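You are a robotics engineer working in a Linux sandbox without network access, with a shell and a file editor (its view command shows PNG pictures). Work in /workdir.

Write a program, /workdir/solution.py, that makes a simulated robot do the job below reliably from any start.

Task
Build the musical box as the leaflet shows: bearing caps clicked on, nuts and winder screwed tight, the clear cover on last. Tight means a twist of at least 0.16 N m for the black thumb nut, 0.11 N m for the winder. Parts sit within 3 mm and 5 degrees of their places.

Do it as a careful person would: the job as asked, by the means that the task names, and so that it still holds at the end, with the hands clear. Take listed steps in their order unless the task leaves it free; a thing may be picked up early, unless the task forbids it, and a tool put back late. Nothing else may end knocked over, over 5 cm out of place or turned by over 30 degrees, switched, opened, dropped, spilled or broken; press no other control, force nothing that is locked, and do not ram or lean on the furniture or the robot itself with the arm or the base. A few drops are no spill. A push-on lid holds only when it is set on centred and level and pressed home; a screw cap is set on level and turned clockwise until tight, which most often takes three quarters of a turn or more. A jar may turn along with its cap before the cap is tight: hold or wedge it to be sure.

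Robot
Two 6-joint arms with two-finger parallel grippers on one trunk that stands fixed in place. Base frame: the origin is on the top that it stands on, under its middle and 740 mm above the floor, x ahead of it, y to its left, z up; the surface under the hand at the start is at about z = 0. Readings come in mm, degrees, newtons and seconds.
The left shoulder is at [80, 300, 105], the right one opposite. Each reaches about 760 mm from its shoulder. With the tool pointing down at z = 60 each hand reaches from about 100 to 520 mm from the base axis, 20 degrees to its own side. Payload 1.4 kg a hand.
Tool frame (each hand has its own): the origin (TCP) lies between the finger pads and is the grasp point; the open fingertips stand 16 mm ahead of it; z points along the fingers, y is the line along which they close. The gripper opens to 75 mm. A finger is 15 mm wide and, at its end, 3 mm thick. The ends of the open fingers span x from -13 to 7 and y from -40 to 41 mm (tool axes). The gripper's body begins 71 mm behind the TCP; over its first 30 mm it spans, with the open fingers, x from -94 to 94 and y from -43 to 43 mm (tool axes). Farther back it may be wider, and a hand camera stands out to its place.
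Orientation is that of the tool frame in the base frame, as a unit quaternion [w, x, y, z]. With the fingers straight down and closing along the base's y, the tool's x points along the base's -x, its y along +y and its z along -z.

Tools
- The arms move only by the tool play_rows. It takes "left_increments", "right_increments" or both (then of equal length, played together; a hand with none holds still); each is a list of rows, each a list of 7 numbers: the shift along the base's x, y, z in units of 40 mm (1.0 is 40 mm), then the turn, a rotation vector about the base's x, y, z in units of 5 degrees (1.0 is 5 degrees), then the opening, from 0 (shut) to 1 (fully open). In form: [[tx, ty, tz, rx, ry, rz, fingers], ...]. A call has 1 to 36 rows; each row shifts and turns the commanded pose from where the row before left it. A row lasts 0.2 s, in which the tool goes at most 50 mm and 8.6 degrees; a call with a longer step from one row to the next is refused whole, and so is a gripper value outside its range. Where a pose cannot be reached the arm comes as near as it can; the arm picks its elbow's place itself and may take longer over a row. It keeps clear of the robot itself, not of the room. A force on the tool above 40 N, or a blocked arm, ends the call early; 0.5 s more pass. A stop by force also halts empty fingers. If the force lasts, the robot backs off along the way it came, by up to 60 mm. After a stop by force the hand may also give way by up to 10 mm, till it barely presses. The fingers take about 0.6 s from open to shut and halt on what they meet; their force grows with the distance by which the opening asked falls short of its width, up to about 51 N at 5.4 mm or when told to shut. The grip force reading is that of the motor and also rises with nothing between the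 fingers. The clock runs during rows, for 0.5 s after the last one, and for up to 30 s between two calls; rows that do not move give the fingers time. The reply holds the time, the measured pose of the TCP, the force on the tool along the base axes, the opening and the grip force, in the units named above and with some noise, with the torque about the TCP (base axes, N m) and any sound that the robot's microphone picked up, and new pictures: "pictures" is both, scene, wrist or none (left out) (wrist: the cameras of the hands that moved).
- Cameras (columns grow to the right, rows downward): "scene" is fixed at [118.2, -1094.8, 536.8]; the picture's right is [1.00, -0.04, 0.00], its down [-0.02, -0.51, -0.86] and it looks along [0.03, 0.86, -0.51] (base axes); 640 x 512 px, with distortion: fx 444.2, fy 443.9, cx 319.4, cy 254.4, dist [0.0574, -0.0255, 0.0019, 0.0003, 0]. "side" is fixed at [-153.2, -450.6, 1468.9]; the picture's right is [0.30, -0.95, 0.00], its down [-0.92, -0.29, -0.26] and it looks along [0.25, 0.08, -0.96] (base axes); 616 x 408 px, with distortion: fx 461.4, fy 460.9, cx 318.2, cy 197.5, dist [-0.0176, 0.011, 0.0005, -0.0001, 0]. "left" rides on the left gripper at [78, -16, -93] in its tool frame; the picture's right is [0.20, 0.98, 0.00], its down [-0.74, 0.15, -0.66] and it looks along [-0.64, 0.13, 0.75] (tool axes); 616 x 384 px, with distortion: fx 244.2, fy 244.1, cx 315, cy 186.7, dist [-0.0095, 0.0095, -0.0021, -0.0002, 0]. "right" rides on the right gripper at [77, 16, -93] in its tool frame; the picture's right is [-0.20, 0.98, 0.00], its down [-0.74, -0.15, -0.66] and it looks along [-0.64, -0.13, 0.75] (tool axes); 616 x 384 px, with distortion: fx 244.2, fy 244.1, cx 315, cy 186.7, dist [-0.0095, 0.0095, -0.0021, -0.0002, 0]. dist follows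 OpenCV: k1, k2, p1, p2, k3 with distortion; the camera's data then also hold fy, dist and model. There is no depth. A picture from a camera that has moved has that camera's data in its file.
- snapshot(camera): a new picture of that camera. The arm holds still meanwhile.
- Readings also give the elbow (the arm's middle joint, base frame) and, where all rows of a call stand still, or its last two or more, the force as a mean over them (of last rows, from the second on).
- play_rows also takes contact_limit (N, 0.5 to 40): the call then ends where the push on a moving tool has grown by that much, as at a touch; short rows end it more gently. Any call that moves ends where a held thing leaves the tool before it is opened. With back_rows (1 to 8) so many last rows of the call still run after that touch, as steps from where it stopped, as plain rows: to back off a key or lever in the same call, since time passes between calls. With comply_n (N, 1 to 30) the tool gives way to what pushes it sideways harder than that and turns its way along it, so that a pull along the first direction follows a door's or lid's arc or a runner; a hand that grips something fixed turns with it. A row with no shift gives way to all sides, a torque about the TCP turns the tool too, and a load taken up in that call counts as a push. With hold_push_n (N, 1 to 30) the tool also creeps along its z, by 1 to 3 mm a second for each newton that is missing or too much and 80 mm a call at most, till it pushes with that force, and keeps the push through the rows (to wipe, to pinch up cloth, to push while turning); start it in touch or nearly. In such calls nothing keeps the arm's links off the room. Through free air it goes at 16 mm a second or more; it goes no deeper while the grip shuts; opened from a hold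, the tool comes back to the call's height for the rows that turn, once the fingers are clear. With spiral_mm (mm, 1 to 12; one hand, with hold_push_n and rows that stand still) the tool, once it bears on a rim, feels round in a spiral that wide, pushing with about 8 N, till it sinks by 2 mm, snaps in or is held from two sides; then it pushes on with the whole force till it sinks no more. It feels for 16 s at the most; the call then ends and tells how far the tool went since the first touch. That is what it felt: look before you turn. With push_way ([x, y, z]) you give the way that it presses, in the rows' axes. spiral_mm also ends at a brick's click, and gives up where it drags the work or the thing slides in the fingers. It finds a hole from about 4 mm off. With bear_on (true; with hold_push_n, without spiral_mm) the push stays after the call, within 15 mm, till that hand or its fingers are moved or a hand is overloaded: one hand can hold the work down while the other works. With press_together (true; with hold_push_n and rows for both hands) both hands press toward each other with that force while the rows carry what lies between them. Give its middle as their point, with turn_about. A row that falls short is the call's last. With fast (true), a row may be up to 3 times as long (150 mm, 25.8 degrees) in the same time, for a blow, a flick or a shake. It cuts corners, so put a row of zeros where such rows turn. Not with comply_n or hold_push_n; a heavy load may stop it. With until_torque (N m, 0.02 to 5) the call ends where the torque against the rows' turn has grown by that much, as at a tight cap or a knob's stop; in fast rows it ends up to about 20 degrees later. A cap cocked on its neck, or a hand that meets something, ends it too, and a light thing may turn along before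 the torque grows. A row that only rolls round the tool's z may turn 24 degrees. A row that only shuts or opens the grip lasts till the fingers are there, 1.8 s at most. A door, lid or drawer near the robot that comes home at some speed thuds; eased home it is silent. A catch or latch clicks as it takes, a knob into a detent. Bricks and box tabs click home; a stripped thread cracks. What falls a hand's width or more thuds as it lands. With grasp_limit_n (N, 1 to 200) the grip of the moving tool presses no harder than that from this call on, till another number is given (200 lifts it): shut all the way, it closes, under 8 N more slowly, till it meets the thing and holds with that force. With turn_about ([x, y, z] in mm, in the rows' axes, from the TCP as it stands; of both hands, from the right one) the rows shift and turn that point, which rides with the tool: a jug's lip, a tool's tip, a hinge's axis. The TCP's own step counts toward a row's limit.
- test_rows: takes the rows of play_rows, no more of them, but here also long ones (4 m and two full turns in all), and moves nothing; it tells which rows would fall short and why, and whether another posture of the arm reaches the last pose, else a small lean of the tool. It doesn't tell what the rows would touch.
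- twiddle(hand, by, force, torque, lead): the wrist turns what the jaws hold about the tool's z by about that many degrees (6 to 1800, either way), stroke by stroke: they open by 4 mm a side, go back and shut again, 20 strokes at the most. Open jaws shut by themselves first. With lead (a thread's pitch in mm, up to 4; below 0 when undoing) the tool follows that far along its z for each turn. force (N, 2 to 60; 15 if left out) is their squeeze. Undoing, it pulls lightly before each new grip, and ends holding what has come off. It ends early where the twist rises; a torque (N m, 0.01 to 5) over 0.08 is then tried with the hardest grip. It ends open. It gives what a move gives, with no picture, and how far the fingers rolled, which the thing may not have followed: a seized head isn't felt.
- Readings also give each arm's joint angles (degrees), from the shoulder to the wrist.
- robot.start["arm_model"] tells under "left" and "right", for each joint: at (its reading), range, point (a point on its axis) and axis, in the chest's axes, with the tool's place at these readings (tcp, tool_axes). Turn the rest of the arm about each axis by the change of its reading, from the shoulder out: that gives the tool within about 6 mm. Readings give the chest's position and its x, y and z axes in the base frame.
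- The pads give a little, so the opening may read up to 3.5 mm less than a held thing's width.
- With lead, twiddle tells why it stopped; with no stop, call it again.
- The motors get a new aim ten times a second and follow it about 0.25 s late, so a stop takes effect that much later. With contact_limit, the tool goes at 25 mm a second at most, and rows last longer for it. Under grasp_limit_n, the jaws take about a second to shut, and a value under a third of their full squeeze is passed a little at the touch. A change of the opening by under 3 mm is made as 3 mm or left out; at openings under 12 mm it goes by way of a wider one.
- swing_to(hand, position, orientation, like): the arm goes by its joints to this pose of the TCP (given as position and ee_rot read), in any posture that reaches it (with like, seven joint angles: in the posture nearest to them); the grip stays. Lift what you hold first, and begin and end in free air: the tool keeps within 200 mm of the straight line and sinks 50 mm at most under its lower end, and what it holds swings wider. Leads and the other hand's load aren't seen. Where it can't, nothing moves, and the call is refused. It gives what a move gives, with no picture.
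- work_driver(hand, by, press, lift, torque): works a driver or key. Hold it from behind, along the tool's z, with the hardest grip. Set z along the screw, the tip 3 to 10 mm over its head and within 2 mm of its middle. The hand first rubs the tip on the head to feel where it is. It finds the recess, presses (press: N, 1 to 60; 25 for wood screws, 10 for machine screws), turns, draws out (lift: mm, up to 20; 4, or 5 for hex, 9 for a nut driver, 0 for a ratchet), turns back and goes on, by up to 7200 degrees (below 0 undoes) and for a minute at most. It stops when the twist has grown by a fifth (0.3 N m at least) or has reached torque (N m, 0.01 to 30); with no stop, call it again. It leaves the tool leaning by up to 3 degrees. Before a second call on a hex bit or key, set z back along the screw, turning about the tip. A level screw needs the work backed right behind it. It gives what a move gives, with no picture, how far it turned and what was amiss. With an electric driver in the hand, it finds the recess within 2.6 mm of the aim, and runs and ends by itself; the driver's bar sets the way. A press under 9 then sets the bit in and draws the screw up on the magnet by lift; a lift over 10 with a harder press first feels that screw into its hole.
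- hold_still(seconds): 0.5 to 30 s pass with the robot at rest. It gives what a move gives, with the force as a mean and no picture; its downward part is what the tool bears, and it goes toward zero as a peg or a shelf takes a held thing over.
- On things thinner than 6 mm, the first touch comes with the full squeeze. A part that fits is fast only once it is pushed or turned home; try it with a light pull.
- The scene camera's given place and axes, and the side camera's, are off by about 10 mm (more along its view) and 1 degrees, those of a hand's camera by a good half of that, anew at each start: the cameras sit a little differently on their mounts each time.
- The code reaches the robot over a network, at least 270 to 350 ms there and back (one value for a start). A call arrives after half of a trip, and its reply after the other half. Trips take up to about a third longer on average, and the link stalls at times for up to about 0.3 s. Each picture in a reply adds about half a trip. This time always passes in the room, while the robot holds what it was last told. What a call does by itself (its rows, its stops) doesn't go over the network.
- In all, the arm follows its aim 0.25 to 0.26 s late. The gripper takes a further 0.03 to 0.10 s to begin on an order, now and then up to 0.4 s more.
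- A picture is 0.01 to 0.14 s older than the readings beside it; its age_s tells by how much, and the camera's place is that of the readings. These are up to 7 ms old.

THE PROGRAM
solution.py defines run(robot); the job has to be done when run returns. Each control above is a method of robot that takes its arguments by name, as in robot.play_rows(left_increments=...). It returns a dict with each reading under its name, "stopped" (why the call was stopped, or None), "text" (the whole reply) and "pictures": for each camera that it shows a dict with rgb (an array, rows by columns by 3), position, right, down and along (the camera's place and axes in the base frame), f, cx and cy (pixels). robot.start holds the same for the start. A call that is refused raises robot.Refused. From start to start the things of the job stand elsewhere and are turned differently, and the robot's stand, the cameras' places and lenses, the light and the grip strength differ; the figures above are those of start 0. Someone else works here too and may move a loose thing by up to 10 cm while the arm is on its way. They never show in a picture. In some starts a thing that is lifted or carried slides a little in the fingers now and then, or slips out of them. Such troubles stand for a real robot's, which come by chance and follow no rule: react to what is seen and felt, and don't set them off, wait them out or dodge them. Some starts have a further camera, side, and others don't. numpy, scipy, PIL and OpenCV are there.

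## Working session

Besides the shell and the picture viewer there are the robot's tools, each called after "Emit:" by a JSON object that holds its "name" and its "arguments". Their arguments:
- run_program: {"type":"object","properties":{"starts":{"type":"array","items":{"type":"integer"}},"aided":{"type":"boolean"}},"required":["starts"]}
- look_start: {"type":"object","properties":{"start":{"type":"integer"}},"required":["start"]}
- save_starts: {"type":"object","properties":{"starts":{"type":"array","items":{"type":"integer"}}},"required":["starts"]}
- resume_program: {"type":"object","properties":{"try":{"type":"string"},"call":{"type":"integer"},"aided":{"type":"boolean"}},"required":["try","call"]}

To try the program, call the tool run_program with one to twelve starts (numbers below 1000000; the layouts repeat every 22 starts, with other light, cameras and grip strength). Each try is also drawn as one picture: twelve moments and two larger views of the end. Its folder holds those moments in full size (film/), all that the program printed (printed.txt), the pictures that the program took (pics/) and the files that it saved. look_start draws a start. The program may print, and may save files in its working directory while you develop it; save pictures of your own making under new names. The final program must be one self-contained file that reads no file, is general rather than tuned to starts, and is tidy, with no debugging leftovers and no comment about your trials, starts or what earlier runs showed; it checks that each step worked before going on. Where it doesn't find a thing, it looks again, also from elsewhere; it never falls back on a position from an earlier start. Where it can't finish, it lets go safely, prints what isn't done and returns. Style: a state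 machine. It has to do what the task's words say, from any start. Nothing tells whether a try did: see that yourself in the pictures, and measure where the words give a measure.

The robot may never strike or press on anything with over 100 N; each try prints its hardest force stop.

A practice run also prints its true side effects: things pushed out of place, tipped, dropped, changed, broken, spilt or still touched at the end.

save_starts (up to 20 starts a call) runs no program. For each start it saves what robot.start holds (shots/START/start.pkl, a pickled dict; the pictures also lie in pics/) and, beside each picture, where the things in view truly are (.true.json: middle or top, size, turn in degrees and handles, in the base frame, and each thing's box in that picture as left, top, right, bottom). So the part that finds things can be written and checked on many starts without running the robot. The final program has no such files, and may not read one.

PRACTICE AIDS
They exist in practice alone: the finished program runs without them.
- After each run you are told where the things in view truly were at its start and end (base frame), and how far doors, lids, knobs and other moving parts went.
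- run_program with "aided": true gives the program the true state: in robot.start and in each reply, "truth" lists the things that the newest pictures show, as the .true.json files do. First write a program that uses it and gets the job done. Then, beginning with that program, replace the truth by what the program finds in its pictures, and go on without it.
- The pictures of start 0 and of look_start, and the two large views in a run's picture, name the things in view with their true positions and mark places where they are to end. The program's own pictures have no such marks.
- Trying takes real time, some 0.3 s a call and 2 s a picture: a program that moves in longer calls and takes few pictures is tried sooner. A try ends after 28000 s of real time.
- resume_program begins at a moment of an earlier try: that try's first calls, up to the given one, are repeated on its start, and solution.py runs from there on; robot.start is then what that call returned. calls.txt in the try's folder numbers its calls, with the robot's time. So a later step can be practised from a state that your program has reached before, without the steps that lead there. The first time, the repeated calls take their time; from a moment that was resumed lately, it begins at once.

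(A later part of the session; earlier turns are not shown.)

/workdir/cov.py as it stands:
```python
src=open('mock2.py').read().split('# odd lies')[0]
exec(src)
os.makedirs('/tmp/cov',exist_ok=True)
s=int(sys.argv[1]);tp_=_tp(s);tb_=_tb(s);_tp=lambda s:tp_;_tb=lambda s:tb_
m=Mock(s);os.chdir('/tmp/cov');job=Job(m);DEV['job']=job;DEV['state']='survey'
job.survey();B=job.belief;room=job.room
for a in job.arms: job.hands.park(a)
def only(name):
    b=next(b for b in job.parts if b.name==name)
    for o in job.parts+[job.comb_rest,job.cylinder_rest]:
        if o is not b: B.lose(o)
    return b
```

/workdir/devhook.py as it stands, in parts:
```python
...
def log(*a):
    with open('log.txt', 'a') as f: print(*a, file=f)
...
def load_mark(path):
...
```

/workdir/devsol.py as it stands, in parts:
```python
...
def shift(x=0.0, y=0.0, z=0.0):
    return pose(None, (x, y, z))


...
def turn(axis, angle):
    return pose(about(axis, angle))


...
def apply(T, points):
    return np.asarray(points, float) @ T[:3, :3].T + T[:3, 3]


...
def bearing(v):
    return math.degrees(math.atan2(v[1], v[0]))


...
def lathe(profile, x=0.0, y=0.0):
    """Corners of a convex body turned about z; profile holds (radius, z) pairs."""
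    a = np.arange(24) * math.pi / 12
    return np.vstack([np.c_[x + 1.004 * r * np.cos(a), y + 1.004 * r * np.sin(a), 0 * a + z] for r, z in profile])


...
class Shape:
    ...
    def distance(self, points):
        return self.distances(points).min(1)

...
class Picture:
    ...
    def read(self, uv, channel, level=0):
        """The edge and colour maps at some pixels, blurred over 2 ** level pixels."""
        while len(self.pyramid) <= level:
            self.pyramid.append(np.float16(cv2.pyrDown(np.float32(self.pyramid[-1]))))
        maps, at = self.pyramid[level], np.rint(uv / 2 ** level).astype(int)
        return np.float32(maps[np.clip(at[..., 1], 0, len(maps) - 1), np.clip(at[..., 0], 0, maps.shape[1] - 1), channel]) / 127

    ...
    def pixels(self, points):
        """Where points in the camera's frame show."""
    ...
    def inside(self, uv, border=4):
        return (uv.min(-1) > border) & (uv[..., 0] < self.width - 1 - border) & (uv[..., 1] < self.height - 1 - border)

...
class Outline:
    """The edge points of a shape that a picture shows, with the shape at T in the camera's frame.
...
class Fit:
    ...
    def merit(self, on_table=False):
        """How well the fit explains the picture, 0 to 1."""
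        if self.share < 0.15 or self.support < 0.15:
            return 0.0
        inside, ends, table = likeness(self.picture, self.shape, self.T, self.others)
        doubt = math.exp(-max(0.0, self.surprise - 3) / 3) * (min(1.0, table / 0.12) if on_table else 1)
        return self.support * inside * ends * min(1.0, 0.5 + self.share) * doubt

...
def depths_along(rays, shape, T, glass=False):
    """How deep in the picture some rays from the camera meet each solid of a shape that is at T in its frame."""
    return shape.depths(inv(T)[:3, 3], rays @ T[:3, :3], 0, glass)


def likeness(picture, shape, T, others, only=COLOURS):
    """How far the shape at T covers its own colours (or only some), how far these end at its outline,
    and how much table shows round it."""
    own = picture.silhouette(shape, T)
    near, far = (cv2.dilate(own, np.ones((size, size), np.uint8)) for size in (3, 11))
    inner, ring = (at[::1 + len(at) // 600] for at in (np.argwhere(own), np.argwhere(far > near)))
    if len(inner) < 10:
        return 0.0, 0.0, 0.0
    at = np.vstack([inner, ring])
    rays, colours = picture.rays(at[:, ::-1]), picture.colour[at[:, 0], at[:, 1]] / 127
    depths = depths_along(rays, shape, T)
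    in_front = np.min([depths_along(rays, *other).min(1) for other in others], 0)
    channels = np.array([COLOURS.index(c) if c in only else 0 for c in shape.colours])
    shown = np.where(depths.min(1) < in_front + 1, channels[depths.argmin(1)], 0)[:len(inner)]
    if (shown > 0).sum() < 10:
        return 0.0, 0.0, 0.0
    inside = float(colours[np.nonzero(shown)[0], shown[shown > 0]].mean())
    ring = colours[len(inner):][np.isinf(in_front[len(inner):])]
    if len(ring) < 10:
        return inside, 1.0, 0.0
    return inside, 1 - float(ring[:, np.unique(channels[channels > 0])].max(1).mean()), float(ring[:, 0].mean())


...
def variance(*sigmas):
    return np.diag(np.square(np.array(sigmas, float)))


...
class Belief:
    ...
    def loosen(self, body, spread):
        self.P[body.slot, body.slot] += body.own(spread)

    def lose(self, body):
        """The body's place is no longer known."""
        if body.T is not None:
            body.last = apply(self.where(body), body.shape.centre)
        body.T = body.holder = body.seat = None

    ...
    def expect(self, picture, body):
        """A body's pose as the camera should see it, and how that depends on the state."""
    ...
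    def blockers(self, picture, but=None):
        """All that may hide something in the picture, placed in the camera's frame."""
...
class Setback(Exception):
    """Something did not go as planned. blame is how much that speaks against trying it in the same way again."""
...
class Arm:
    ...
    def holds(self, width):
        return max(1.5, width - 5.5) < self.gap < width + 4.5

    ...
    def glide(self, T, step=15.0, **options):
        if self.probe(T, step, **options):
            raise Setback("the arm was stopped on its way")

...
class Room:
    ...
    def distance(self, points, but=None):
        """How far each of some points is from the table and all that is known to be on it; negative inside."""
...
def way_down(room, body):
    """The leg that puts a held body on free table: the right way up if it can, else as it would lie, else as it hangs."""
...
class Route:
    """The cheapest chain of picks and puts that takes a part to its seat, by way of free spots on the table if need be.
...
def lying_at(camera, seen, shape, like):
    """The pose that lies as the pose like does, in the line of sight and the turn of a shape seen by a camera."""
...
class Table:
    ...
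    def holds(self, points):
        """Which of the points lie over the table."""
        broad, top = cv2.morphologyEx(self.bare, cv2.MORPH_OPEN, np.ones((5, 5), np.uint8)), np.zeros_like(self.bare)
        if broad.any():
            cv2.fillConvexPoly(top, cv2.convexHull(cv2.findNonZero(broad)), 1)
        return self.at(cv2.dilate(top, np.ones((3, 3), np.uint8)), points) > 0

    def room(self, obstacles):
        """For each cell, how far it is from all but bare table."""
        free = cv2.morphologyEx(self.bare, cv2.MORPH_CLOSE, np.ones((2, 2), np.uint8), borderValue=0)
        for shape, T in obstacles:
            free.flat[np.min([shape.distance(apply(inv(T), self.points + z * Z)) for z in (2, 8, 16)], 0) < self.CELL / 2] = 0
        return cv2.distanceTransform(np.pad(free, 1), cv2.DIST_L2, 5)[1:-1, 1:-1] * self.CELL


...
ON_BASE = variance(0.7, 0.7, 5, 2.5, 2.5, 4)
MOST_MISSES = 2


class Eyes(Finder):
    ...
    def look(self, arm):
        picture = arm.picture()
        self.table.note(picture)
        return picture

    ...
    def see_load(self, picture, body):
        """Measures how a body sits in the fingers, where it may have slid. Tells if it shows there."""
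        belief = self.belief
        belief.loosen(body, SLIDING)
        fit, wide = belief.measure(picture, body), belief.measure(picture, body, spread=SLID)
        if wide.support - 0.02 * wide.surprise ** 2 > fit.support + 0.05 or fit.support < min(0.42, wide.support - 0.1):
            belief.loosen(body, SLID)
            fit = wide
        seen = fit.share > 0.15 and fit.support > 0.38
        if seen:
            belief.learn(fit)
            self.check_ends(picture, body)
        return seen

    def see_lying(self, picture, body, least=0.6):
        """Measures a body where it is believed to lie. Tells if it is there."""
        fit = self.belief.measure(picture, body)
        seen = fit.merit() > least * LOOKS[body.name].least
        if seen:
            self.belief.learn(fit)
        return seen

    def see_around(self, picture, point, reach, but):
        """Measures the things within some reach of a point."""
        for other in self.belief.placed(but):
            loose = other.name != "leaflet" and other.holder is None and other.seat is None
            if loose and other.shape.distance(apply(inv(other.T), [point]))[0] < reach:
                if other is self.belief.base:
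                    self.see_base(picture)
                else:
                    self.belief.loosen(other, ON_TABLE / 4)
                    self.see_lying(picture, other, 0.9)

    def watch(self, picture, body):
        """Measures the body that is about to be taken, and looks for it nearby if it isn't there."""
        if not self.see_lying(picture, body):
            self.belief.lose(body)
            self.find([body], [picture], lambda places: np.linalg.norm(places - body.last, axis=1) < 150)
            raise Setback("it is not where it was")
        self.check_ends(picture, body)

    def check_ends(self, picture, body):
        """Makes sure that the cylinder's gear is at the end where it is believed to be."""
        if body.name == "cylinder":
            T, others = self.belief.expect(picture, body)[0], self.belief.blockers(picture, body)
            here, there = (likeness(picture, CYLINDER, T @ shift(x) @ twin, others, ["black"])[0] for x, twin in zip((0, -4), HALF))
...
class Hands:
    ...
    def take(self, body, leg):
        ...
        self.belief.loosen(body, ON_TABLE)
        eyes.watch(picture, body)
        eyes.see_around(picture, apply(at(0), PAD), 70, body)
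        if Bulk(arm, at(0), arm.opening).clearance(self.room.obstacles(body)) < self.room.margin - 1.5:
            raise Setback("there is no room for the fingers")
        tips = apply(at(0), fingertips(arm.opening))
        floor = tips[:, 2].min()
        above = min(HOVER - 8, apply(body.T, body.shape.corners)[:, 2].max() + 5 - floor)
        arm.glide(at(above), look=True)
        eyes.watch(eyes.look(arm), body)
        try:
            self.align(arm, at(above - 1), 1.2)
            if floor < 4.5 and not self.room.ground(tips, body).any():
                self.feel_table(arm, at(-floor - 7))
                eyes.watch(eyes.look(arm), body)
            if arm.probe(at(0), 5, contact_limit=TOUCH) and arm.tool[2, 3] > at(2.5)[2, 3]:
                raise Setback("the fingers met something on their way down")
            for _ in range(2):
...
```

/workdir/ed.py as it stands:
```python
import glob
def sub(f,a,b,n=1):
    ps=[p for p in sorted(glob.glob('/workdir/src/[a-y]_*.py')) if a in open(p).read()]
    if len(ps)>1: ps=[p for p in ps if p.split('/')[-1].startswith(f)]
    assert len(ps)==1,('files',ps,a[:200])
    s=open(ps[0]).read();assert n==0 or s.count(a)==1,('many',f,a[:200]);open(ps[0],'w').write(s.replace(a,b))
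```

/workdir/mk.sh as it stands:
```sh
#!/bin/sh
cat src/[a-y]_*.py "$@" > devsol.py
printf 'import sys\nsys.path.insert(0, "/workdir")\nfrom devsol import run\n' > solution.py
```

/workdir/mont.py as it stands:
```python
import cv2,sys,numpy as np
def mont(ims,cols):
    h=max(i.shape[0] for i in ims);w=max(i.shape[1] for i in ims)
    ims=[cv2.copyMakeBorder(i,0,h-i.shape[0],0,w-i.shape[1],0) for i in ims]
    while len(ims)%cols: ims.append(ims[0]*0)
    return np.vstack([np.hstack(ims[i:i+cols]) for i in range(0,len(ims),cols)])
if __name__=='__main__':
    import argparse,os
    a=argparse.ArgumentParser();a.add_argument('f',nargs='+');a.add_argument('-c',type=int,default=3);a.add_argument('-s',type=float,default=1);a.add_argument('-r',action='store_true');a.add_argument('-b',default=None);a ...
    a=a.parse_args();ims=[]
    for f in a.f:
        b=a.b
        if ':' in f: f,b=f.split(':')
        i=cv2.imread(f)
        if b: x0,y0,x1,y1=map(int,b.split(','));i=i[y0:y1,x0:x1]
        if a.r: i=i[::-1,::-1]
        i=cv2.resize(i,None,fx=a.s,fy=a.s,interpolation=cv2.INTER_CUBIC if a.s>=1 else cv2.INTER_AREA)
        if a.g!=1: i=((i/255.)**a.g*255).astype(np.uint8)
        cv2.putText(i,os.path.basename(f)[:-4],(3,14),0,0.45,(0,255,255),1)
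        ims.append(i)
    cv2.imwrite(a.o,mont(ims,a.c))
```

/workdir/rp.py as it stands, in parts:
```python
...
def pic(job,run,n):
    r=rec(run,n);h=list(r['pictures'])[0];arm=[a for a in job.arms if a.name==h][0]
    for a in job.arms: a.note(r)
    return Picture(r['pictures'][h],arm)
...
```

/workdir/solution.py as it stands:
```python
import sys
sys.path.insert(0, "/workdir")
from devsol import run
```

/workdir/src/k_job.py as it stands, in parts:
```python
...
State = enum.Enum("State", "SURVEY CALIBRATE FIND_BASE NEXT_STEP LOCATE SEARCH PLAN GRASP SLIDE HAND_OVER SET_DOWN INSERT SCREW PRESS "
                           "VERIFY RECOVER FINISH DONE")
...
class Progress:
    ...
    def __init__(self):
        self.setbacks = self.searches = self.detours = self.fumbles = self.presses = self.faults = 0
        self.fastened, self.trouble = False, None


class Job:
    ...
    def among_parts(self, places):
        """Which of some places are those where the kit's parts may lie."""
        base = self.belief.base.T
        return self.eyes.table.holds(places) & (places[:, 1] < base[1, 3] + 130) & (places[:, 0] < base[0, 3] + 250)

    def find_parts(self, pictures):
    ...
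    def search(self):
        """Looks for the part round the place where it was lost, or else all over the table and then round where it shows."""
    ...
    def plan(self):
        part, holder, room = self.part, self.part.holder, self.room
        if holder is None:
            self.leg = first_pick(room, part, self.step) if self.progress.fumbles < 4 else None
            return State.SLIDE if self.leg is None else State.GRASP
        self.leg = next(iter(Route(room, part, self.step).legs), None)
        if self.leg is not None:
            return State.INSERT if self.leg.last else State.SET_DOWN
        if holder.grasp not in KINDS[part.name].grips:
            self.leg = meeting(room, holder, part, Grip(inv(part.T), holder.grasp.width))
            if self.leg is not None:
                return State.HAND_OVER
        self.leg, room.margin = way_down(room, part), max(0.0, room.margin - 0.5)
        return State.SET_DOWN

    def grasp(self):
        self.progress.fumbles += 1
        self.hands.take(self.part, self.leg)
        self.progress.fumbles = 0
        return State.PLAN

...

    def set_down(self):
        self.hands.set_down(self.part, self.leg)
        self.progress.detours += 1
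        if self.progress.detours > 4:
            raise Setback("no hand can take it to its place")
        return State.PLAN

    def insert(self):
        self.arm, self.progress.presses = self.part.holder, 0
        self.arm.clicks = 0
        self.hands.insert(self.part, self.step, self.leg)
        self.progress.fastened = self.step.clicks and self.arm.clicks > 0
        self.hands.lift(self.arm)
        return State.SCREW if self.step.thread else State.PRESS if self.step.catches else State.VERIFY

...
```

```bash
cd /workdir; cp -r src old/src_0430; cat > e1.py <<'EOF'
from ed import sub
sub('d','''def likeness(picture''','''def hole_contrast(picture, shape, T, others):
    """How much the faintest of a shape's holes stands out from the face round it, among those in view."""
    image, contrasts = np.log(cv2.GaussianBlur(np.float32(picture.rgb), (0, 0), 1) + 8), []

    def colours(points):
        points = apply(T, points)
        uv, in_front = picture.pixels(points), np.min([depths_along(points, *other).min(1) for other in others], 0)
        at = np.rint(uv[picture.inside(uv) & (in_front > 0.99)]).astype(int)
        return image[at[:, 1], at[:, 0]] if len(at) > 0.7 * len(points) else None

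    for x, y, z, radius in shape.holes:
        hole, face = (colours(lathe([(share * radius, z) for share in shares], x, y)) for shares in ((0.3, 0.6, 0.9, 1.1), (2, 2.3)))
        if hole is not None and face is not None:
            contrasts.append(np.percentile(np.abs(hole - np.median(face, 0)).max(1), 85))
    return min(contrasts, default=0.0)


def likeness(picture''')
sub('i','''MOST_MISSES = 2
''','''MOST_MISSES = 2
END_FOR_END = {"cylinder": (shift(-4) @ HALF[1], lambda *view: likeness(*view, ["black"])[0]), "comb": (shift(0.7) @ HALF[1], hole_contrast)}
''')
sub('i','''        self.check_ends(picture, body)

    def check_ends(self, picture, body):
        """Makes sure that the cylinder's gear is at the end where it is believed to be."""
        if body.name == "cylinder":
            T, others = self.belief.expect(picture, body)[0], self.belief.blockers(picture, body)
            here, there = (likeness(picture, CYLINDER, T @ shift(x) @ twin, others, ["black"])[0] for x, twin in zip((0, -4), HALF))
            if there > here + 0.25:
                self.belief.put(body, body.T @ HALF[1], IN_HAND * 9 if body.holder else ON_TABLE, body.holder)
                raise Setback("its gear is at the other end")
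''','''        self.check_ends(picture, body)
        self.check_stance(picture, body)

    def watch_again(self, arm, body):
        """Watches a body from nearer by, unless it is hidden from there."""
        picture = self.look(arm)
        if Outline(picture, body.shape, self.belief.expect(picture, body)[0], self.belief.blockers(picture, body)).share > 0.45:
            self.watch(picture, body)

    def check_ends(self, picture, body):
        """Makes sure that the cylinder's gear and the comb's holes are on the side where they are believed to be."""
        if body.name in END_FOR_END:
            turned, mark_shows = END_FOR_END[body.name]
            T, others = self.belief.expect(picture, body)[0], self.belief.blockers(picture, body)
            if mark_shows(picture, body.shape, T @ turned, others) > mark_shows(picture, body.shape, T, others) + 0.25:
                self.belief.put(body, body.T @ turned, IN_HAND * 9 if body.holder else ON_TABLE + variance(0, 0, 2, 1, 1, 0), body.holder)
                raise Setback("it is the other way round")

    def check_stance(self, picture, body):
        """Makes sure that a cap has not toppled, which leaves it much the same outline."""
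        if body.name == "cap" and body.T[2, 2] > 0.9:
            T, camera, others = self.belief.expect(picture, body)[0], self.belief.camera(picture), self.belief.blockers(picture, body)

            def rate(guess, spread):
                fit = Fit(picture, CAP, guess, spread, others, search(CAP, spread, (picture, guess, others)))
                return fit.support + fit.merit()

            standing = rate(T, variance(2, 2, 0.5, 1, 1, 4))
            for twin in HALF:
                lying = lying_at(camera, T, CAP, turn(2, bearing(body.T[:, 0])) @ twin @ CAP_LYING)
                if rate(inv(camera) @ lying, variance(3, 0.5, 3, 1, 6, 1)) > standing + 0.15:
                    self.belief.put(body, lying, ON_TABLE)
                    raise Setback("it has toppled")
''')
sub('j','''        arm.glide(at(above), look=True)
        eyes.watch(eyes.look(arm), body)''','''        arm.glide(at(above), look=True)
        eyes.watch_again(arm, body)''')
sub('j','''                eyes.watch(eyes.look(arm), body)''','''                eyes.watch_again(arm, body)''')
sub('k','''        base = self.belief.base.T
        return self.eyes.table.holds(places) &''','''        base = self.belief.base.T
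        free = np.min([shape.distance(apply(inv(T), places + 5 * Z)) for shape, T in self.room.trunk], 0) > 5
        return free & self.eyes.table.holds(places) &''')
sub('k','self.fumbles = self.presses','self.fumbles = self.refusals = self.presses')
sub('k','''        self.leg = next(iter(Route(room, part, self.step).legs), None)
''','''        if self.progress.refusals > 1:
            self.leg = way_down(room, part)
            return State.SET_DOWN
        self.leg = next(iter(Route(room, part, self.step).legs), None)
''')
sub('k','''        self.progress.fumbles += 1
        self.hands.take''','''        self.progress.fumbles, self.progress.refusals = self.progress.fumbles + 1, 0
        self.hands.take''')
sub('k','''    def set_down(self):
        self.hands.set_down(self.part, self.leg)
''','''    def set_down(self):
        """A part that has twice failed to go in may not be held as is believed, so it is looked at afresh."""
        self.hands.set_down(self.part, self.leg)
        if self.progress.refusals > 1:
            self.belief.lose(self.part)
            return State.SEARCH
''')
sub('k','''        self.arm.clicks = 0
''','''        self.arm.clicks, self.progress.refusals = 0, self.progress.refusals + 1
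''')
EOF
PYTHONPATH=/workdir python e1.py; grep -n "refusals" src/k_job.py; grep -n "Progress\|def load_mark" -A6 devhook.py | head -50
```

```text
23:        self.setbacks = self.searches = self.detours = self.fumbles = self.refusals = self.presses = self.faults = 0
195:        if self.progress.refusals > 1:
209:        self.progress.fumbles, self.progress.refusals = self.progress.fumbles + 1, 0
230:        if self.progress.refusals > 1:
240:        self.arm.clicks, self.progress.refusals = 0, self.progress.refusals + 1
147:def load_mark(path):
148-    job = _U(open(path, 'rb')).load()
149-    for a in job.arms: a.came_by = getattr(a, "came_by", a.joints)
150-    if not hasattr(job, 'progress'):
151:        job.progress = Progress(); job.calibrated = True; job.hands.hindered = False; job.eyes.misses = 0
152-        for b in job.belief.bodies: b.last = None
153-        for b in [b for b in job.belief.bodies if b.seat is not None and b is not job.part]: job.belief.merge(b)
154-        job.room.trunk = job.room.fixtures[:3]; job.room.margin = 1.0
155-    job.progress.fumbles = getattr(job.progress, 'fumbles', 0)
156-    job.steps = STEPS[len(STEPS) - len(job.steps):] if job.steps and job.steps[-1].name == 'cover' else [next(t for t in STEPS if (t.seat == u.seat).all()) for u in job.steps]
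157-    return job
```

```bash
cd /workdir; cat > e1.py <<'EOF'
from ed import sub
sub('k','''        if self.progress.refusals > 1:
            self.leg = way_down(room, part)
''','''        if self.progress.refusals > 1:
            self.progress.refusals, self.progress.suspect = 0, True
            self.leg = way_down(room, part)
''')
sub('k','''        if self.progress.refusals > 1:
            self.belief.lose(self.part)
''','''        if self.progress.suspect:
            self.belief.lose(self.part)
''')
sub('k','''        progress.searches += 1
''','''        progress.searches, progress.suspect = progress.searches + 1, False
''')
sub('k','self.fastened, self.trouble = False, None','self.fastened, self.suspect, self.trouble = False, False, None')
EOF
PYTHONPATH=/workdir python e1.py; sed -i "s/    job.progress.fumbles = getattr(job.progress, 'fumbles', 0)/    job.progress.__dict__ = {**Progress().__dict__, **job.progress.__dict__}/" devhook.py
cat > x1.py <<'EOF'
exec(open('rp.py').read())
import re
cnt={}
for run in sorted(os.listdir('runs')):
    if not os.path.exists(f'runs/{run}/log.txt') or int(run[:3])<26: continue
    L=open(f'runs/{run}/log.txt').read()
    for m in re.finditer(r'== (GRASP|INSERT|SET_DOWN) (cap|comb|cylinder)  \[call (\d+)[^\n]*\n(.*?)(?=\n== )',L,re.S):
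        st,n0=m.group(1),int(m.group(3))
        f=f'runs/{run}/marks/{n0:04d}_{st.lower()}.pkl'
        if not os.path.exists(f): continue
        job=load_mark(f);b=job.part;B=job.belief
        if b.T is None or b.name=='cap' and (b.T[2,2]<.9 or st!='GRASP'): continue
        ns=[int(x) for x in re.findall(r'#(\d+) [^\n]*pictu',m.group(4))][:-1]
        if st=='GRASP': B.loosen(b,ON_TABLE)
        for n in ns:
            p=pic(job,run,n);cnt[b.name]=cnt.get(b.name,0)+1
            try:
                if st=='GRASP':
                    if job.eyes.see_lying(p,b): job.eyes.check_ends(p,b); job.eyes.check_stance(p,b)
                elif b.holder is p.arm: job.eyes.see_load(p,b)
            except Setback as e: print(run,st,b.name,n,e)
print(cnt)
EOF
time OMP_NUM_THREADS=1 python x1.py
```

```text
030_start43 GRASP comb 364 it is the other way round
034_start50 GRASP cap 240 it has toppled
034_start50 GRASP cap 284 it has toppled
034_start50 GRASP cap 344 it has toppled
034_start50 GRASP cap 365 it has toppled
034_start50 GRASP cap 467 it has toppled
034_start68 GRASP comb 211 it is the other way round
034_start68 INSERT comb 220 it is the other way round
{'cylinder': 73, 'cap': 102, 'comb': 109}
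real	1m52.265s
user	1m31.416s
sys	0m2.386s
```

```bash
cd /workdir; for r in runs/034_*; do grep -B4 "SETBACK it is not where\|SETBACK the fingers met" $r/log.txt | grep -v "^--" | awk -v r=${r#runs/} '{print r": "$0}' | cut -c1-165; done | grep -v start68 | head -60
```

```text
034_start44: #52 t118 r n15 [-179.3  -27.5 -110.    13.6  -13.4  -92.3] pictu=wrist -> p [-3.7, -490.1, 59.8] F [-0.1, -0.3, -0.1] M [0.0, 0.02, 0.0] gap 42.2 0.0  
034_start44:     meas cylinder sup 0.06 share 0.75 surp 1.4 [0.   1.   0.96] [-4.14 -3.88 -0.65  0.05  0.13  2.32]
034_start44:   FOUND cylinder [ -24.17 -559.7    16.88] yaw 154 merit 0.59
034_start44:   find took 1 s
034_start44: !! SETBACK it is not where it was @ watch < take < grasp
034_start47: == GRASP cap  [call 67, setbacks 0, cpu 63, rss 260]
034_start47: #71 t146 l n19 [-119.4  331.    74.4  -18.8    3.1  142.1]  -> p [173.5, 464.6, 169.9] F [0.3, 0.2, -0.8] M [0.02, 0.02, 0.03] gap 34.1 0.1  
034_start47: #73 t150 r n14 [  44.   257.9 -119.7    1.3    3.1  101.3] pictu=wrist -> p [219.3, -202.6, 47.3] F [0.5, -0.3, 0.3] M [0.0, -0.01, 0.01] gap 41.5 0.1  
034_start47:     meas cap sup 0.02 share 0.86 surp 0.7 [0. 1. 1.] [2.6  0.01 0.61 0.   0.39 0.  ]
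034_start47: !! SETBACK it is not where it was @ watch < take < grasp
034_start50:     meas cylinder sup 0.51 share 0.75 surp 3.5 [0.79 0.61 0.26] [-2.89 -1.05 -1.84  1.4   1.54  2.19]
034_start50: #48 t112 l n2 [ -0.9  -1.5 -10.9  -0.4   2.2   1.8] pictu=wrist -> p [135.3, 48.9, 47.5] F [0.6, 0.3, 0.3] M [0.05, 0.01, 0.0] gap 41.6 0.1  
034_start50:     meas cylinder sup 0.46 share 0.70 surp 3.1 [0.77 0.61 0.23] [ 0.46 -0.65 -0.09  0.24  0.35  0.06]
034_start50: #49 t115 l n9 [ -4.5   2.9 -28.2  -0.1   0.2   0.6] conta=5.0 pictu=wrist -> p [133.9, 51.6, 33.8] F [-0.4, 1.4, 1.2] M [0.01, -0.02, 0.0] gap 41.6 0.0 
034_start50: !! SETBACK the fingers met something on their way down @ feel_table < take < grasp
034_start50: #102 t213 r n2 [0. 0. 0. 0. 0. 0.]  -> p [136.5, 136.6, 29.4] F [0.7, 0.8, -0.3] M [0.01, -0.02, 0.01] gap 37.2 0.0  
034_start50: #103 t214 r n3 [ 0.3 -0.4 29.8 -0.   0.  -0. ] pictu=wrist -> p [136.3, 134.8, 58.2] F [0.5, -0.6, 0.1] M [-0.02, -0.02, 0.01] gap 37.2 0.0  
034_start50:     meas cap sup 0.48 share 0.86 surp 2.1 [0.4  0.52 0.07] [ 0.33 -6.67 -1.51  0.02  0.04 -1.69]
034_start50:   find took 2 s
034_start50: !! SETBACK it is not where it was @ watch < set_down < set_down
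034_start50: #167 t338 r n7 [  0.1   0.1 -21.6   0.1  -0.2  -0.1] conta=5.0 pictu=wrist -> p [164.4, -13.1, 22.7] F [-0.6, -1.5, 2.8] M [0.01, -0.03, 0.0] gap 41.0 0
034_start50:     feel [193.92 -16.42  -0.05] 0
034_start50:     meas cap sup 0.51 share 0.23 surp 4.8 [0.93 0.25 0.06] [ 1.51  0.13 -0.42  0.08 -0.25  0.02]
034_start50:   find took 2 s
034_start50: !! SETBACK it is not where it was @ watch < take < grasp
034_start50: #185 t386 r n7 [  0.    0.6 -21.3   0.2  -0.1  -0.2] conta=5.0 pictu=wrist -> p [164.2, -11.6, 22.9] F [-0.1, 0.3, 0.0] M [0.02, -0.01, 0.03] gap 41.2 0
034_start50:     feel [193.95 -15.17   0.26] 0
034_start50:     meas cap sup 0.54 share 0.27 surp 1.7 [0.9  0.27 0.08] [ 0.32 -0.04 -0.18  0.14  0.52 -0.04]
034_start50:   find took 2 s
034_start50: !! SETBACK it is not where it was @ watch < take < grasp
034_start89: #273 t509 l n5 [ -0.2  -0.7 -13.5   0.3  -0.1   0.1] conta=5.0 pictu=wrist -> p [168.1, -42.1, 20.0] F [1.4, -0.5, 0.5] M [0.05, 0.03, -0.01] gap 31.7 0
034_start89:     feel [145.37 -25.02  -0.23] 0
034_start89:     meas bar sup 0.75 share 1.00 surp 7.7 [0.92 1.   0.59] [-1.35 -0.58 -0.07 -0.05 -0.17 -0.13]
034_start89:   FOUND bar [163.37 -30.24  -0.52] yaw -0 merit 0.71
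034_start89: !! SETBACK it is not where it was @ watch < take < grasp
034_start89: == GRASP bar  [call 284, setbacks 1, cpu 113, rss 264]
034_start89: #286 t543 l n15 [  -4.    18.9  -41.4    6.9   13.4 -109.6] pictu=wrist -> p [169.4, -40.7, 53.0] F [0.1, 0.1, 0.3] M [0.03, -0.01, -0.03] gap 31.7 0.1 
034_start89:     meas bar sup 0.23 share 0.83 surp 2.9 [0.   0.95 0.79] [-12.47   2.76  -0.    -0.     0.01  -1.47]
034_start89:   FOUND bar [132.21  26.06   7.26] yaw -2 merit 0.80
034_start89: !! SETBACK it is not where it was @ watch < take < grasp
```

```bash
cd /workdir; ./mk.sh devhook.py; echo '{}' > dev.json; OMP_NUM_THREADS=1 timeout 500 python mock.py 3 8 2>&1 | tail -8 | cut -c1-220
```

```text
  File "/workdir/devsol.py", line 2108, in watch_again
    if Outline(picture, body.shape, self.belief.expect(picture, body)[0], self.belief.blockers(picture, body)).share > 0.45:
                                    ~~~~~~~~~~~~~~~~~~^^^^^^^^^^^^^^^
  File "/workdir/devsol.py", line 915, in expect
    arm = picture.arm
          ^^^^^^^^^^^
AttributeError: 'NoneType' object has no attribute 'arm'
ERROR at call 49 grasp AttributeError("'NoneType' object has no attribute 'arm'")
```

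```bash
cd /workdir; grep -n "Eyes\." mock.py mock2.py cov.py | cut -c1-200
```

```text
mock.py:63:Job.survey=survey;Eyes.look=lambda *a:None
mock.py:65:Eyes.inspect=lambda e,p,b,v:DEV['job'].step.seat
mock2.py:63:Job.survey=survey;Eyes.look=lambda *a:None
mock2.py:65:Eyes.inspect=lambda e,p,b,v:DEV['job'].step.seat
```

```bash
cd /workdir; sed -i 's/^Job.survey=survey;Eyes.look=lambda \*a:None/Job.survey=survey;Eyes.look=Eyes.watch_again=lambda *a:None/' mock.py mock2.py; OMP_NUM_THREADS=1 timeout 500 python mock.py 3 8 2>&1 | tail -6 | cut -c1-220
```

```text
The musical box is built.
3 calls 486 t 828 cpu 55 tight {213: -3, 252: -2, 260: -2, 377: -9, 447: -4, 463: -6} tests 146
The musical box is built.
8 calls 438 t 752 cpu 58 tight {205: -3, 222: -2, 229: -2, 322: -9, 400: -4, 416: -6} tests 142
```

Emit:
{"name": "run_program", "arguments": {"starts": [52,53,56,58,62,65,90,72]}}

```text
start 52: the program ran to its end; ended at 1241 s after 519 calls; force stops 0; side effects: none; picture: runs/035_start52/film.png
truly, at the start (base frame, mm): pinned cylinder middle [108.0, -475.0, 15.0], turned 173.0 degrees; steel comb middle [374.0, -404.0, 17.0], turned -90.0 degrees; copper clamp bar middle [435.0, -404.0, 16.0], turned -90.0 degrees; spring barrel middle [112.0, -553.0, 11.0], turned -48.0 degrees; governor wheel middle [295.0, -411.0, 9.0], turned 112.0 degrees; air brake middle [392.0, -613.0, 12.0], turned -142.0 degrees; clear cover middle [440.0, -137.0, 50.0], turned -91.0 degrees; bearing cap middle [262.0, -550.0, 5.0], turned -60.0 degrees; bearing cap middle [482.0, -478.0, 5.0], turned 33.0 degrees; black thumb nut middle [300.0, -349.0, 7.0], turned -74.0 degrees; black thumb nut middle [219.0, -493.0, 7.0], turned 96.0 degrees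; winder middle [453.0, -304.0, 6.0], turned -56.0 degrees; front strip middle [403.0, 310.0, 12.0], turned -90.0 degrees; fall board middle [447.0, 310.0, 15.0], turned -90.0 degrees; black piano key middle [358.0, 285.0, 15.0], turned -180.0 degrees; black piano key middle [316.0, 285.0, 15.0], turned -180.0 degrees
truly, at the end (base frame, mm): pinned cylinder middle [297.0, -162.0, 58.0], turned -90.0 degrees; steel comb middle [254.0, -164.0, 56.0], turned -90.0 degrees; copper clamp bar middle [238.0, -165.0, 61.0], turned 90.0 degrees; spring barrel middle [251.0, -70.0, 45.0], turned -86.0 degrees; governor wheel middle [297.0, -252.0, 43.0], turned 68.0 degrees; air brake middle [252.0, -252.0, 49.0], turned 90.0 degrees; clear cover middle [276.0, -159.0, 74.0], turned -90.0 degrees; bearing cap middle [297.0, -98.0, 64.0], turned 91.0 degrees; bearing cap middle [297.0, -227.0, 64.0], turned 90.0 degrees; black thumb nut middle [239.0, -133.0, 69.0], turned -65.0 degrees; black thumb nut middle [239.0, -197.0, 69.0], turned 111.0 degrees; winder middle [251.0, -70.0, 71.0], turned -149.0 degrees; cylinder rest middle [220.0, -400.0, 7.0], turned -90.0 degrees; black piano key middle [190.0, 285.0, 15.0], turned -180.0 degrees; black piano key middle [232.0, 285.0, 15.0], turned -180.0 degrees; comb rest middle [394.0, -404.0, 7.0], turned -90.0 degrees
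setback at call 79 set_down cap it slipped out of the fingers
The musical box is built.

start 53: the program ran to its end; ended at 1480 s after 919 calls; force stops 1, the hardest at 45 N; side effects: none; picture: runs/035_start53/film.png
truly, at the start (base frame, mm): pinned cylinder middle [243.0, -31.0, 16.0], turned 3.0 degrees; steel comb middle [364.0, -110.0, 17.0], turned -87.0 degrees; copper clamp bar middle [425.0, -107.0, 16.0], turned -87.0 degrees; spring barrel middle [248.0, -221.0, 11.0], turned 67.0 degrees; governor wheel middle [7.0, -177.0, 9.0], turned 134.0 degrees; air brake middle [324.0, -272.0, 12.0], turned -44.0 degrees; clear cover middle [448.0, 140.0, 50.0], turned -90.0 degrees; bearing cap middle [472.0, -172.0, 5.0], turned -40.0 degrees; bearing cap middle [147.0, 26.0, 5.0], turned -161.0 degrees; black thumb nut middle [385.0, -270.0, 7.0], turned 46.0 degrees; black thumb nut middle [91.0, -6.0, 7.0], turned 103.0 degrees; winder middle [341.0, -215.0, 6.0], turned 121.0 degrees; key block middle [412.0, 438.0, 29.0], turned -90.0 degrees; key block middle [255.0, 438.0, 29.0], turned -90.0 degrees; comb rest middle [384.0, -109.0, 7.0], turned -87.0 degrees; musical box base middle [275.0, 140.0, 37.0], turned -90.0 degrees
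truly, at the end (base frame, mm): pinned cylinder middle [296.0, 136.0, 58.0], turned -90.0 degrees; steel comb middle [253.0, 135.0, 56.0], turned -91.0 degrees; copper clamp bar middle [238.0, 135.0, 61.0], turned -90.0 degrees; spring barrel middle [250.0, 230.0, 45.0], turned 52.0 degrees; governor wheel middle [296.0, 49.0, 43.0], turned -138.0 degrees; air brake middle [252.0, 48.0, 49.0], turned 89.0 degrees; clear cover middle [275.0, 141.0, 74.0], turned -90.0 degrees; bearing cap middle [296.0, 73.0, 64.0], turned -89.0 degrees; bearing cap middle [296.0, 202.0, 64.0], turned -90.0 degrees; black thumb nut middle [238.0, 103.0, 69.0], turned -63.0 degrees; black thumb nut middle [238.0, 167.0, 69.0], turned 111.0 degrees; winder middle [250.0, 230.0, 71.0], turned 50.0 degrees; key block middle [255.0, 438.0, 29.0], turned -90.0 degrees; black piano key middle [190.0, 585.0, 15.0], turned -180.0 degrees; black piano key middle [232.0, 585.0, 15.0], turned -180.0 degrees; black piano key middle [274.0, 585.0, 15.0], turned -180.0 degrees
setback at call 591 grasp wheel no free way for the arm
The musical box is built.

start 56: the program ran to its end; ended at 1286 s after 581 calls; force stops 0; side effects: none; picture: runs/035_start56/film.png
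truly, at the start (base frame, mm): pinned cylinder middle [216.0, -91.0, 20.0], turned -85.0 degrees; steel comb middle [421.0, -87.0, 17.0], turned -77.0 degrees; copper clamp bar middle [480.0, -73.0, 16.0], turned -77.0 degrees; spring barrel middle [108.0, -46.0, 11.0], turned 178.0 degrees; governor wheel middle [369.0, -187.0, 9.0], turned -28.0 degrees; air brake middle [96.0, -146.0, 12.0], turned -178.0 degrees; clear cover middle [442.0, 155.0, 50.0], turned -91.0 degrees; bearing cap middle [314.0, -105.0, 5.0], turned -178.0 degrees; bearing cap middle [320.0, -33.0, 5.0], turned 29.0 degrees; black thumb nut middle [349.0, -267.0, 7.0], turned 43.0 degrees; black thumb nut middle [416.0, -311.0, 7.0], turned -64.0 degrees; winder middle [161.0, -293.0, 6.0], turned -132.0 degrees; key block middle [412.0, 438.0, 29.0], turned -90.0 degrees; key block middle [255.0, 438.0, 29.0], turned -90.0 degrees; musical box base middle [275.0, 140.0, 37.0], turned -90.0 degrees; comb rest middle [440.0, -83.0, 7.0], turned -77.0 degrees
truly, at the end (base frame, mm): pinned cylinder middle [296.0, 135.0, 58.0], turned -90.0 degrees; steel comb middle [252.0, 134.0, 56.0], turned -90.0 degrees; copper clamp bar middle [237.0, 134.0, 61.0], turned -91.0 degrees; spring barrel middle [250.0, 229.0, 45.0], turned -83.0 degrees; governor wheel middle [295.0, 47.0, 43.0], turned 167.0 degrees; air brake middle [251.0, 47.0, 49.0], turned -90.0 degrees; clear cover middle [274.0, 138.0, 74.0], turned -90.0 degrees; bearing cap middle [297.0, 200.0, 64.0], turned 90.0 degrees; bearing cap middle [295.0, 71.0, 64.0], turned -91.0 degrees; black thumb nut middle [238.0, 166.0, 69.0], turned 180.0 degrees; black thumb nut middle [238.0, 102.0, 69.0], turned 2.0 degrees; winder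 middle [251.0, 229.0, 71.0], turned 80.0 degrees; key block middle [255.0, 438.0, 29.0], turned -90.0 degrees; black piano key middle [190.0, 585.0, 15.0], turned -180.0 degrees; black piano key middle [232.0, 585.0, 15.0], turned -180.0 degrees; black piano key middle [274.0, 585.0, 15.0], turned -180.0 degrees
setback at call 193 set_down comb it slipped out of the fingers
setback at call 406 screw nut the fingers did not close on it
The musical box is built.

start 58: the program ran to its end; ended at 1255 s after 611 calls; force stops 0; side effects: none; picture: runs/035_start58/film.png
truly, at the start (base frame, mm): pinned cylinder middle [91.0, -474.0, 15.0], turned -107.0 degrees; steel comb middle [374.0, -316.0, 17.0], turned -97.0 degrees; copper clamp bar middle [435.0, -323.0, 16.0], turned -97.0 degrees; spring barrel middle [300.0, -241.0, 11.0], turned -2.0 degrees; governor wheel middle [426.0, -426.0, 9.0], turned -72.0 degrees; air brake middle [340.0, -458.0, 12.0], turned -27.0 degrees; clear cover middle [437.0, -89.0, 50.0], turned -90.0 degrees; bearing cap middle [485.0, -243.0, 5.0], turned 57.0 degrees; bearing cap middle [273.0, -508.0, 5.0], turned 24.0 degrees; black thumb nut middle [482.0, -297.0, 7.0], turned -128.0 degrees; black thumb nut middle [148.0, -215.0, 7.0], turned 19.0 degrees; winder middle [179.0, -450.0, 6.0], turned 27.0 degrees; key block middle [412.0, 238.0, 29.0], turned -90.0 degrees; comb rest middle [394.0, -318.0, 7.0], turned -97.0 degrees; black piano key middle [358.0, 385.0, 15.0], turned -180.0 degrees; black piano key middle [316.0, 385.0, 15.0], turned -180.0 degrees
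truly, at the end (base frame, mm): pinned cylinder middle [295.0, -63.0, 58.0], turned -90.0 degrees; steel comb middle [252.0, -65.0, 56.0], turned -89.0 degrees; copper clamp bar middle [238.0, -65.0, 61.0], turned 91.0 degrees; spring barrel middle [249.0, 30.0, 45.0], turned -135.0 degrees; governor wheel middle [295.0, -152.0, 43.0], turned -165.0 degrees; air brake middle [252.0, -152.0, 49.0], turned 90.0 degrees; clear cover middle [274.0, -59.0, 74.0], turned -90.0 degrees; bearing cap middle [296.0, -127.0, 64.0], turned -90.0 degrees; bearing cap middle [295.0, 2.0, 64.0], turned -88.0 degrees; black thumb nut middle [238.0, -33.0, 69.0], turned 96.0 degrees; black thumb nut middle [238.0, -97.0, 69.0], turned 6.0 degrees; winder middle [249.0, 30.0, 71.0], turned -65.0 degrees; black piano key middle [190.0, 385.0, 15.0], turned -180.0 degrees; black piano key middle [232.0, 385.0, 15.0], turned -180.0 degrees; black piano key middle [274.0, 385.0, 15.0], turned -180.0 degrees; cylinder rest middle [220.0, -300.0, 7.0], turned -90.0 degrees
setback at call 51 grasp cylinder it is not where it was
The musical box is built.

start 62: the program ran to its end; ended at 1486 s after 648 calls; force stops 0; side effects: none; picture: runs/035_start62/film.png
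truly, at the start (base frame, mm): pinned cylinder middle [104.0, 11.0, 20.0], turned -82.0 degrees; steel comb middle [405.0, -125.0, 17.0], turned -67.0 degrees; copper clamp bar middle [461.0, -101.0, 16.0], turned -67.0 degrees; spring barrel middle [251.0, -94.0, 11.0], turned 41.0 degrees; governor wheel middle [135.0, -119.0, 9.0], turned 167.0 degrees; air brake middle [382.0, -261.0, 12.0], turned 106.0 degrees; clear cover middle [443.0, 163.0, 50.0], turned -92.0 degrees; bearing cap middle [323.0, -27.0, 5.0], turned 43.0 degrees; bearing cap middle [314.0, -243.0, 5.0], turned -136.0 degrees; black thumb nut middle [222.0, -207.0, 7.0], turned -178.0 degrees; black thumb nut middle [292.0, -156.0, 7.0], turned -139.0 degrees; winder middle [420.0, 0.0, 6.0], turned -17.0 degrees; key block middle [412.0, 438.0, 29.0], turned -90.0 degrees; comb rest middle [423.0, -117.0, 7.0], turned -67.0 degrees; key block middle [255.0, 438.0, 29.0], turned -90.0 degrees; musical box base middle [275.0, 140.0, 37.0], turned -90.0 degrees
truly, at the end (base frame, mm): pinned cylinder middle [296.0, 135.0, 58.0], turned -89.0 degrees; steel comb middle [252.0, 134.0, 56.0], turned -89.0 degrees; copper clamp bar middle [237.0, 133.0, 61.0], turned 91.0 degrees; spring barrel middle [249.0, 229.0, 45.0], turned 98.0 degrees; governor wheel middle [297.0, 47.0, 43.0], turned 118.0 degrees; air brake middle [252.0, 47.0, 49.0], turned -90.0 degrees; clear cover middle [275.0, 140.0, 74.0], turned -89.0 degrees; bearing cap middle [295.0, 201.0, 64.0], turned 91.0 degrees; bearing cap middle [296.0, 72.0, 64.0], turned -89.0 degrees; black thumb nut middle [237.0, 166.0, 69.0], turned -111.0 degrees; black thumb nut middle [238.0, 102.0, 69.0], turned -114.0 degrees;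 winder middle [249.0, 229.0, 71.0], turned -49.0 degrees; black piano key middle [190.0, 585.0, 15.0], turned -180.0 degrees; black piano key middle [232.0, 585.0, 15.0], turned -180.0 degrees; black piano key middle [274.0, 585.0, 15.0], turned -180.0 degrees; black piano key middle [316.0, 585.0, 15.0], turned -180.0 degrees
setback at call 125 insert cap it does not go in
setback at call 146 verify cap it is not to be seen in its place
The musical box is built.

start 65: the program ran to its end; ended at 1635 s after 861 calls; force stops 0; side effects: none; picture: runs/035_start65/film.png
truly, at the start (base frame, mm): pinned cylinder middle [22.0, -117.0, 18.0], turned 161.0 degrees; steel comb middle [369.0, -171.0, 17.0], turned -118.0 degrees; copper clamp bar middle [423.0, -200.0, 16.0], turned -118.0 degrees; spring barrel middle [264.0, -316.0, 11.0], turned -108.0 degrees; governor wheel middle [200.0, -243.0, 9.0], turned 55.0 degrees; air brake middle [226.0, -190.0, 12.0], turned 159.0 degrees; clear cover middle [386.0, 83.0, 50.0], turned -92.0 degrees; bearing cap middle [349.0, -291.0, 5.0], turned -123.0 degrees; bearing cap middle [197.0, -318.0, 5.0], turned 36.0 degrees; black thumb nut middle [234.0, -100.0, 7.0], turned 109.0 degrees; black thumb nut middle [324.0, -351.0, 7.0], turned -48.0 degrees; winder middle [182.0, -107.0, 6.0], turned 170.0 degrees; key block middle [362.0, 388.0, 29.0], turned -90.0 degrees; comb rest middle [386.0, -181.0, 7.0], turned -118.0 degrees; key block middle [205.0, 388.0, 29.0], turned -90.0 degrees; musical box leaflet middle [569.0, -110.0, 133.0], turned -90.0 degrees
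truly, at the end (base frame, mm): pinned cylinder middle [247.0, 88.0, 58.0], turned -90.0 degrees; steel comb middle [369.0, -171.0, 17.0], turned -118.0 degrees; copper clamp bar middle [423.0, -200.0, 16.0], turned -118.0 degrees; spring barrel middle [264.0, -316.0, 11.0], turned -108.0 degrees; governor wheel middle [200.0, -243.0, 9.0], turned 55.0 degrees; air brake middle [226.0, -190.0, 12.0], turned 158.0 degrees; clear cover middle [387.0, 83.0, 50.0], turned -92.0 degrees; bearing cap middle [349.0, -291.0, 5.0], turned -123.0 degrees; bearing cap middle [309.0, 174.0, 35.0], turned 102.0 degrees; black thumb nut middle [234.0, -100.0, 7.0], turned 109.0 degrees; black thumb nut middle [324.0, -351.0, 7.0], turned -48.0 degrees; winder middle [182.0, -107.0, 6.0], turned 170.0 degrees; key block middle [205.0, 388.0, 29.0], turned -90.0 degrees; black piano key middle [182.0, 535.0, 15.0], turned -180.0 degrees; black piano key middle [224.0, 535.0, 15.0], turned -180.0 degrees; black piano key middle [140.0, 535.0, 15.0], turned -180.0 degrees
setback at call 68 insert cylinder it does not go in
setback at call 72 insert cylinder the arm does not reach there
setback at call 152 set_down cap it has toppled
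setback at call 194 set_down cap it has toppled
setback at call 275 insert cap it does not go in
setback at call 336 insert cap it does not go in
setback at call 358 insert cap it does not go in
setback at call 422 insert cap it does not go in
setback at call 511 verify cap it is not to be seen in its place
setback at call 633 insert cap it does not go in
setback at call 649 insert cap it does not go in
setback at call 693 insert cap it does not go in
setback at call 733 insert cap it does not go in
setback at call 748 insert cap it does not go in
setback at call 795 insert cap it does not go in
setback at call 813 insert cap it does not go in
setback at call 858 verify cap it is not to be seen in its place
Not done: cap, cap, comb, bar, nut, nut, barrel, winder, brake, wheel, cover. Stopped at the cap: it is not to be seen in its place.

start 90: the program ran to its end; ended at 1325 s after 617 calls; force stops 0; side effects: none; picture: runs/035_start90/film.png
truly, at the start (base frame, mm): pinned cylinder middle [219.0, -239.0, 20.0], turned -80.0 degrees; steel comb middle [298.0, -180.0, 17.0], turned -87.0 degrees; copper clamp bar middle [359.0, -177.0, 16.0], turned -87.0 degrees; spring barrel middle [193.0, -391.0, 11.0], turned 109.0 degrees; governor wheel middle [151.0, -307.0, 9.0], turned 44.0 degrees; air brake middle [432.0, -316.0, 12.0], turned -121.0 degrees; clear cover middle [441.0, 49.0, 50.0], turned -88.0 degrees; bearing cap middle [294.0, -384.0, 5.0], turned -23.0 degrees; bearing cap middle [446.0, -236.0, 5.0], turned -75.0 degrees; black thumb nut middle [329.0, -290.0, 7.0], turned 158.0 degrees; black thumb nut middle [420.0, -181.0, 7.0], turned -65.0 degrees; winder middle [119.0, -125.0, 6.0], turned -134.0 degrees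; key block middle [412.0, 338.0, 29.0], turned -90.0 degrees; key block middle [255.0, 338.0, 29.0], turned -90.0 degrees; comb rest middle [318.0, -179.0, 7.0], turned -87.0 degrees; black piano key middle [358.0, 485.0, 15.0], turned -180.0 degrees
truly, at the end (base frame, mm): pinned cylinder middle [298.0, 36.0, 58.0], turned -90.0 degrees; steel comb middle [254.0, 35.0, 56.0], turned -90.0 degrees; copper clamp bar middle [240.0, 35.0, 61.0], turned -90.0 degrees; spring barrel middle [252.0, 130.0, 45.0], turned 54.0 degrees; governor wheel middle [297.0, -52.0, 43.0], turned -41.0 degrees; air brake middle [253.0, -52.0, 49.0], turned -91.0 degrees; clear cover middle [276.0, 40.0, 74.0], turned -90.0 degrees; bearing cap middle [297.0, 102.0, 64.0], turned 90.0 degrees; bearing cap middle [297.0, -27.0, 64.0], turned -90.0 degrees; black thumb nut middle [239.0, 68.0, 69.0], turned -91.0 degrees; black thumb nut middle [239.0, 4.0, 69.0], turned -116.0 degrees; winder middle [252.0, 130.0, 71.0], turned -34.0 degrees; black piano key middle [190.0, 485.0, 15.0], turned -180.0 degrees; black piano key middle [232.0, 485.0, 15.0], turned -180.0 degrees; black piano key middle [274.0, 485.0, 15.0], turned -180.0 degrees; key block middle [255.0, 338.0, 29.0], turned -90.0 degrees
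setback at call 84 set_down cap it slipped out of the fingers
setback at call 239 insert bar it slipped out of the fingers
setback at call 256 grasp bar it slipped out of the fingers
The musical box is built.

start 72: the program ran to its end; ended at 1244 s after 554 calls; force stops 0; side effects: none; picture: runs/035_start72/film.png
truly, at the start (base frame, mm): pinned cylinder middle [121.0, 40.0, 20.0], turned -119.0 degrees; steel comb middle [308.0, -128.0, 17.0], turned -95.0 degrees; copper clamp bar middle [369.0, -133.0, 16.0], turned -95.0 degrees; spring barrel middle [84.0, -155.0, 11.0], turned -70.0 degrees; governor wheel middle [158.0, -77.0, 9.0], turned -24.0 degrees; air brake middle [215.0, -53.0, 12.0], turned 175.0 degrees; clear cover middle [441.0, 155.0, 50.0], turned -92.0 degrees; bearing cap middle [377.0, -52.0, 5.0], turned -92.0 degrees; bearing cap middle [200.0, -207.0, 5.0], turned 76.0 degrees; black thumb nut middle [402.0, -216.0, 7.0], turned -116.0 degrees; black thumb nut middle [429.0, -81.0, 7.0], turned -122.0 degrees; winder middle [221.0, -295.0, 6.0], turned -56.0 degrees; key block middle [412.0, 438.0, 29.0], turned -90.0 degrees; comb rest middle [328.0, -129.0, 7.0], turned -95.0 degrees; key block middle [255.0, 438.0, 29.0], turned -90.0 degrees; musical box base middle [275.0, 140.0, 37.0], turned -90.0 degrees
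truly, at the end (base frame, mm): pinned cylinder middle [296.0, 137.0, 58.0], turned -90.0 degrees; steel comb middle [252.0, 135.0, 56.0], turned -90.0 degrees; copper clamp bar middle [237.0, 135.0, 61.0], turned 90.0 degrees; spring barrel middle [249.0, 230.0, 45.0], turned 7.0 degrees; governor wheel middle [295.0, 48.0, 43.0], turned -69.0 degrees; air brake middle [250.0, 49.0, 49.0], turned 91.0 degrees; clear cover middle [274.0, 141.0, 74.0], turned -90.0 degrees; bearing cap middle [296.0, 202.0, 64.0], turned 90.0 degrees; bearing cap middle [295.0, 73.0, 64.0], turned -91.0 degrees; black thumb nut middle [237.0, 168.0, 69.0], turned 7.0 degrees; black thumb nut middle [237.0, 104.0, 69.0], turned -104.0 degrees; winder middle [250.0, 230.0, 71.0], turned -50.0 degrees; key block middle [255.0, 438.0, 29.0], turned -90.0 degrees; black piano key middle [190.0, 585.0, 15.0], turned -180.0 degrees; black piano key middle [232.0, 585.0, 15.0], turned -180.0 degrees; black piano key middle [274.0, 585.0, 15.0], turned -180.0 degrees
The musical box is built.
```

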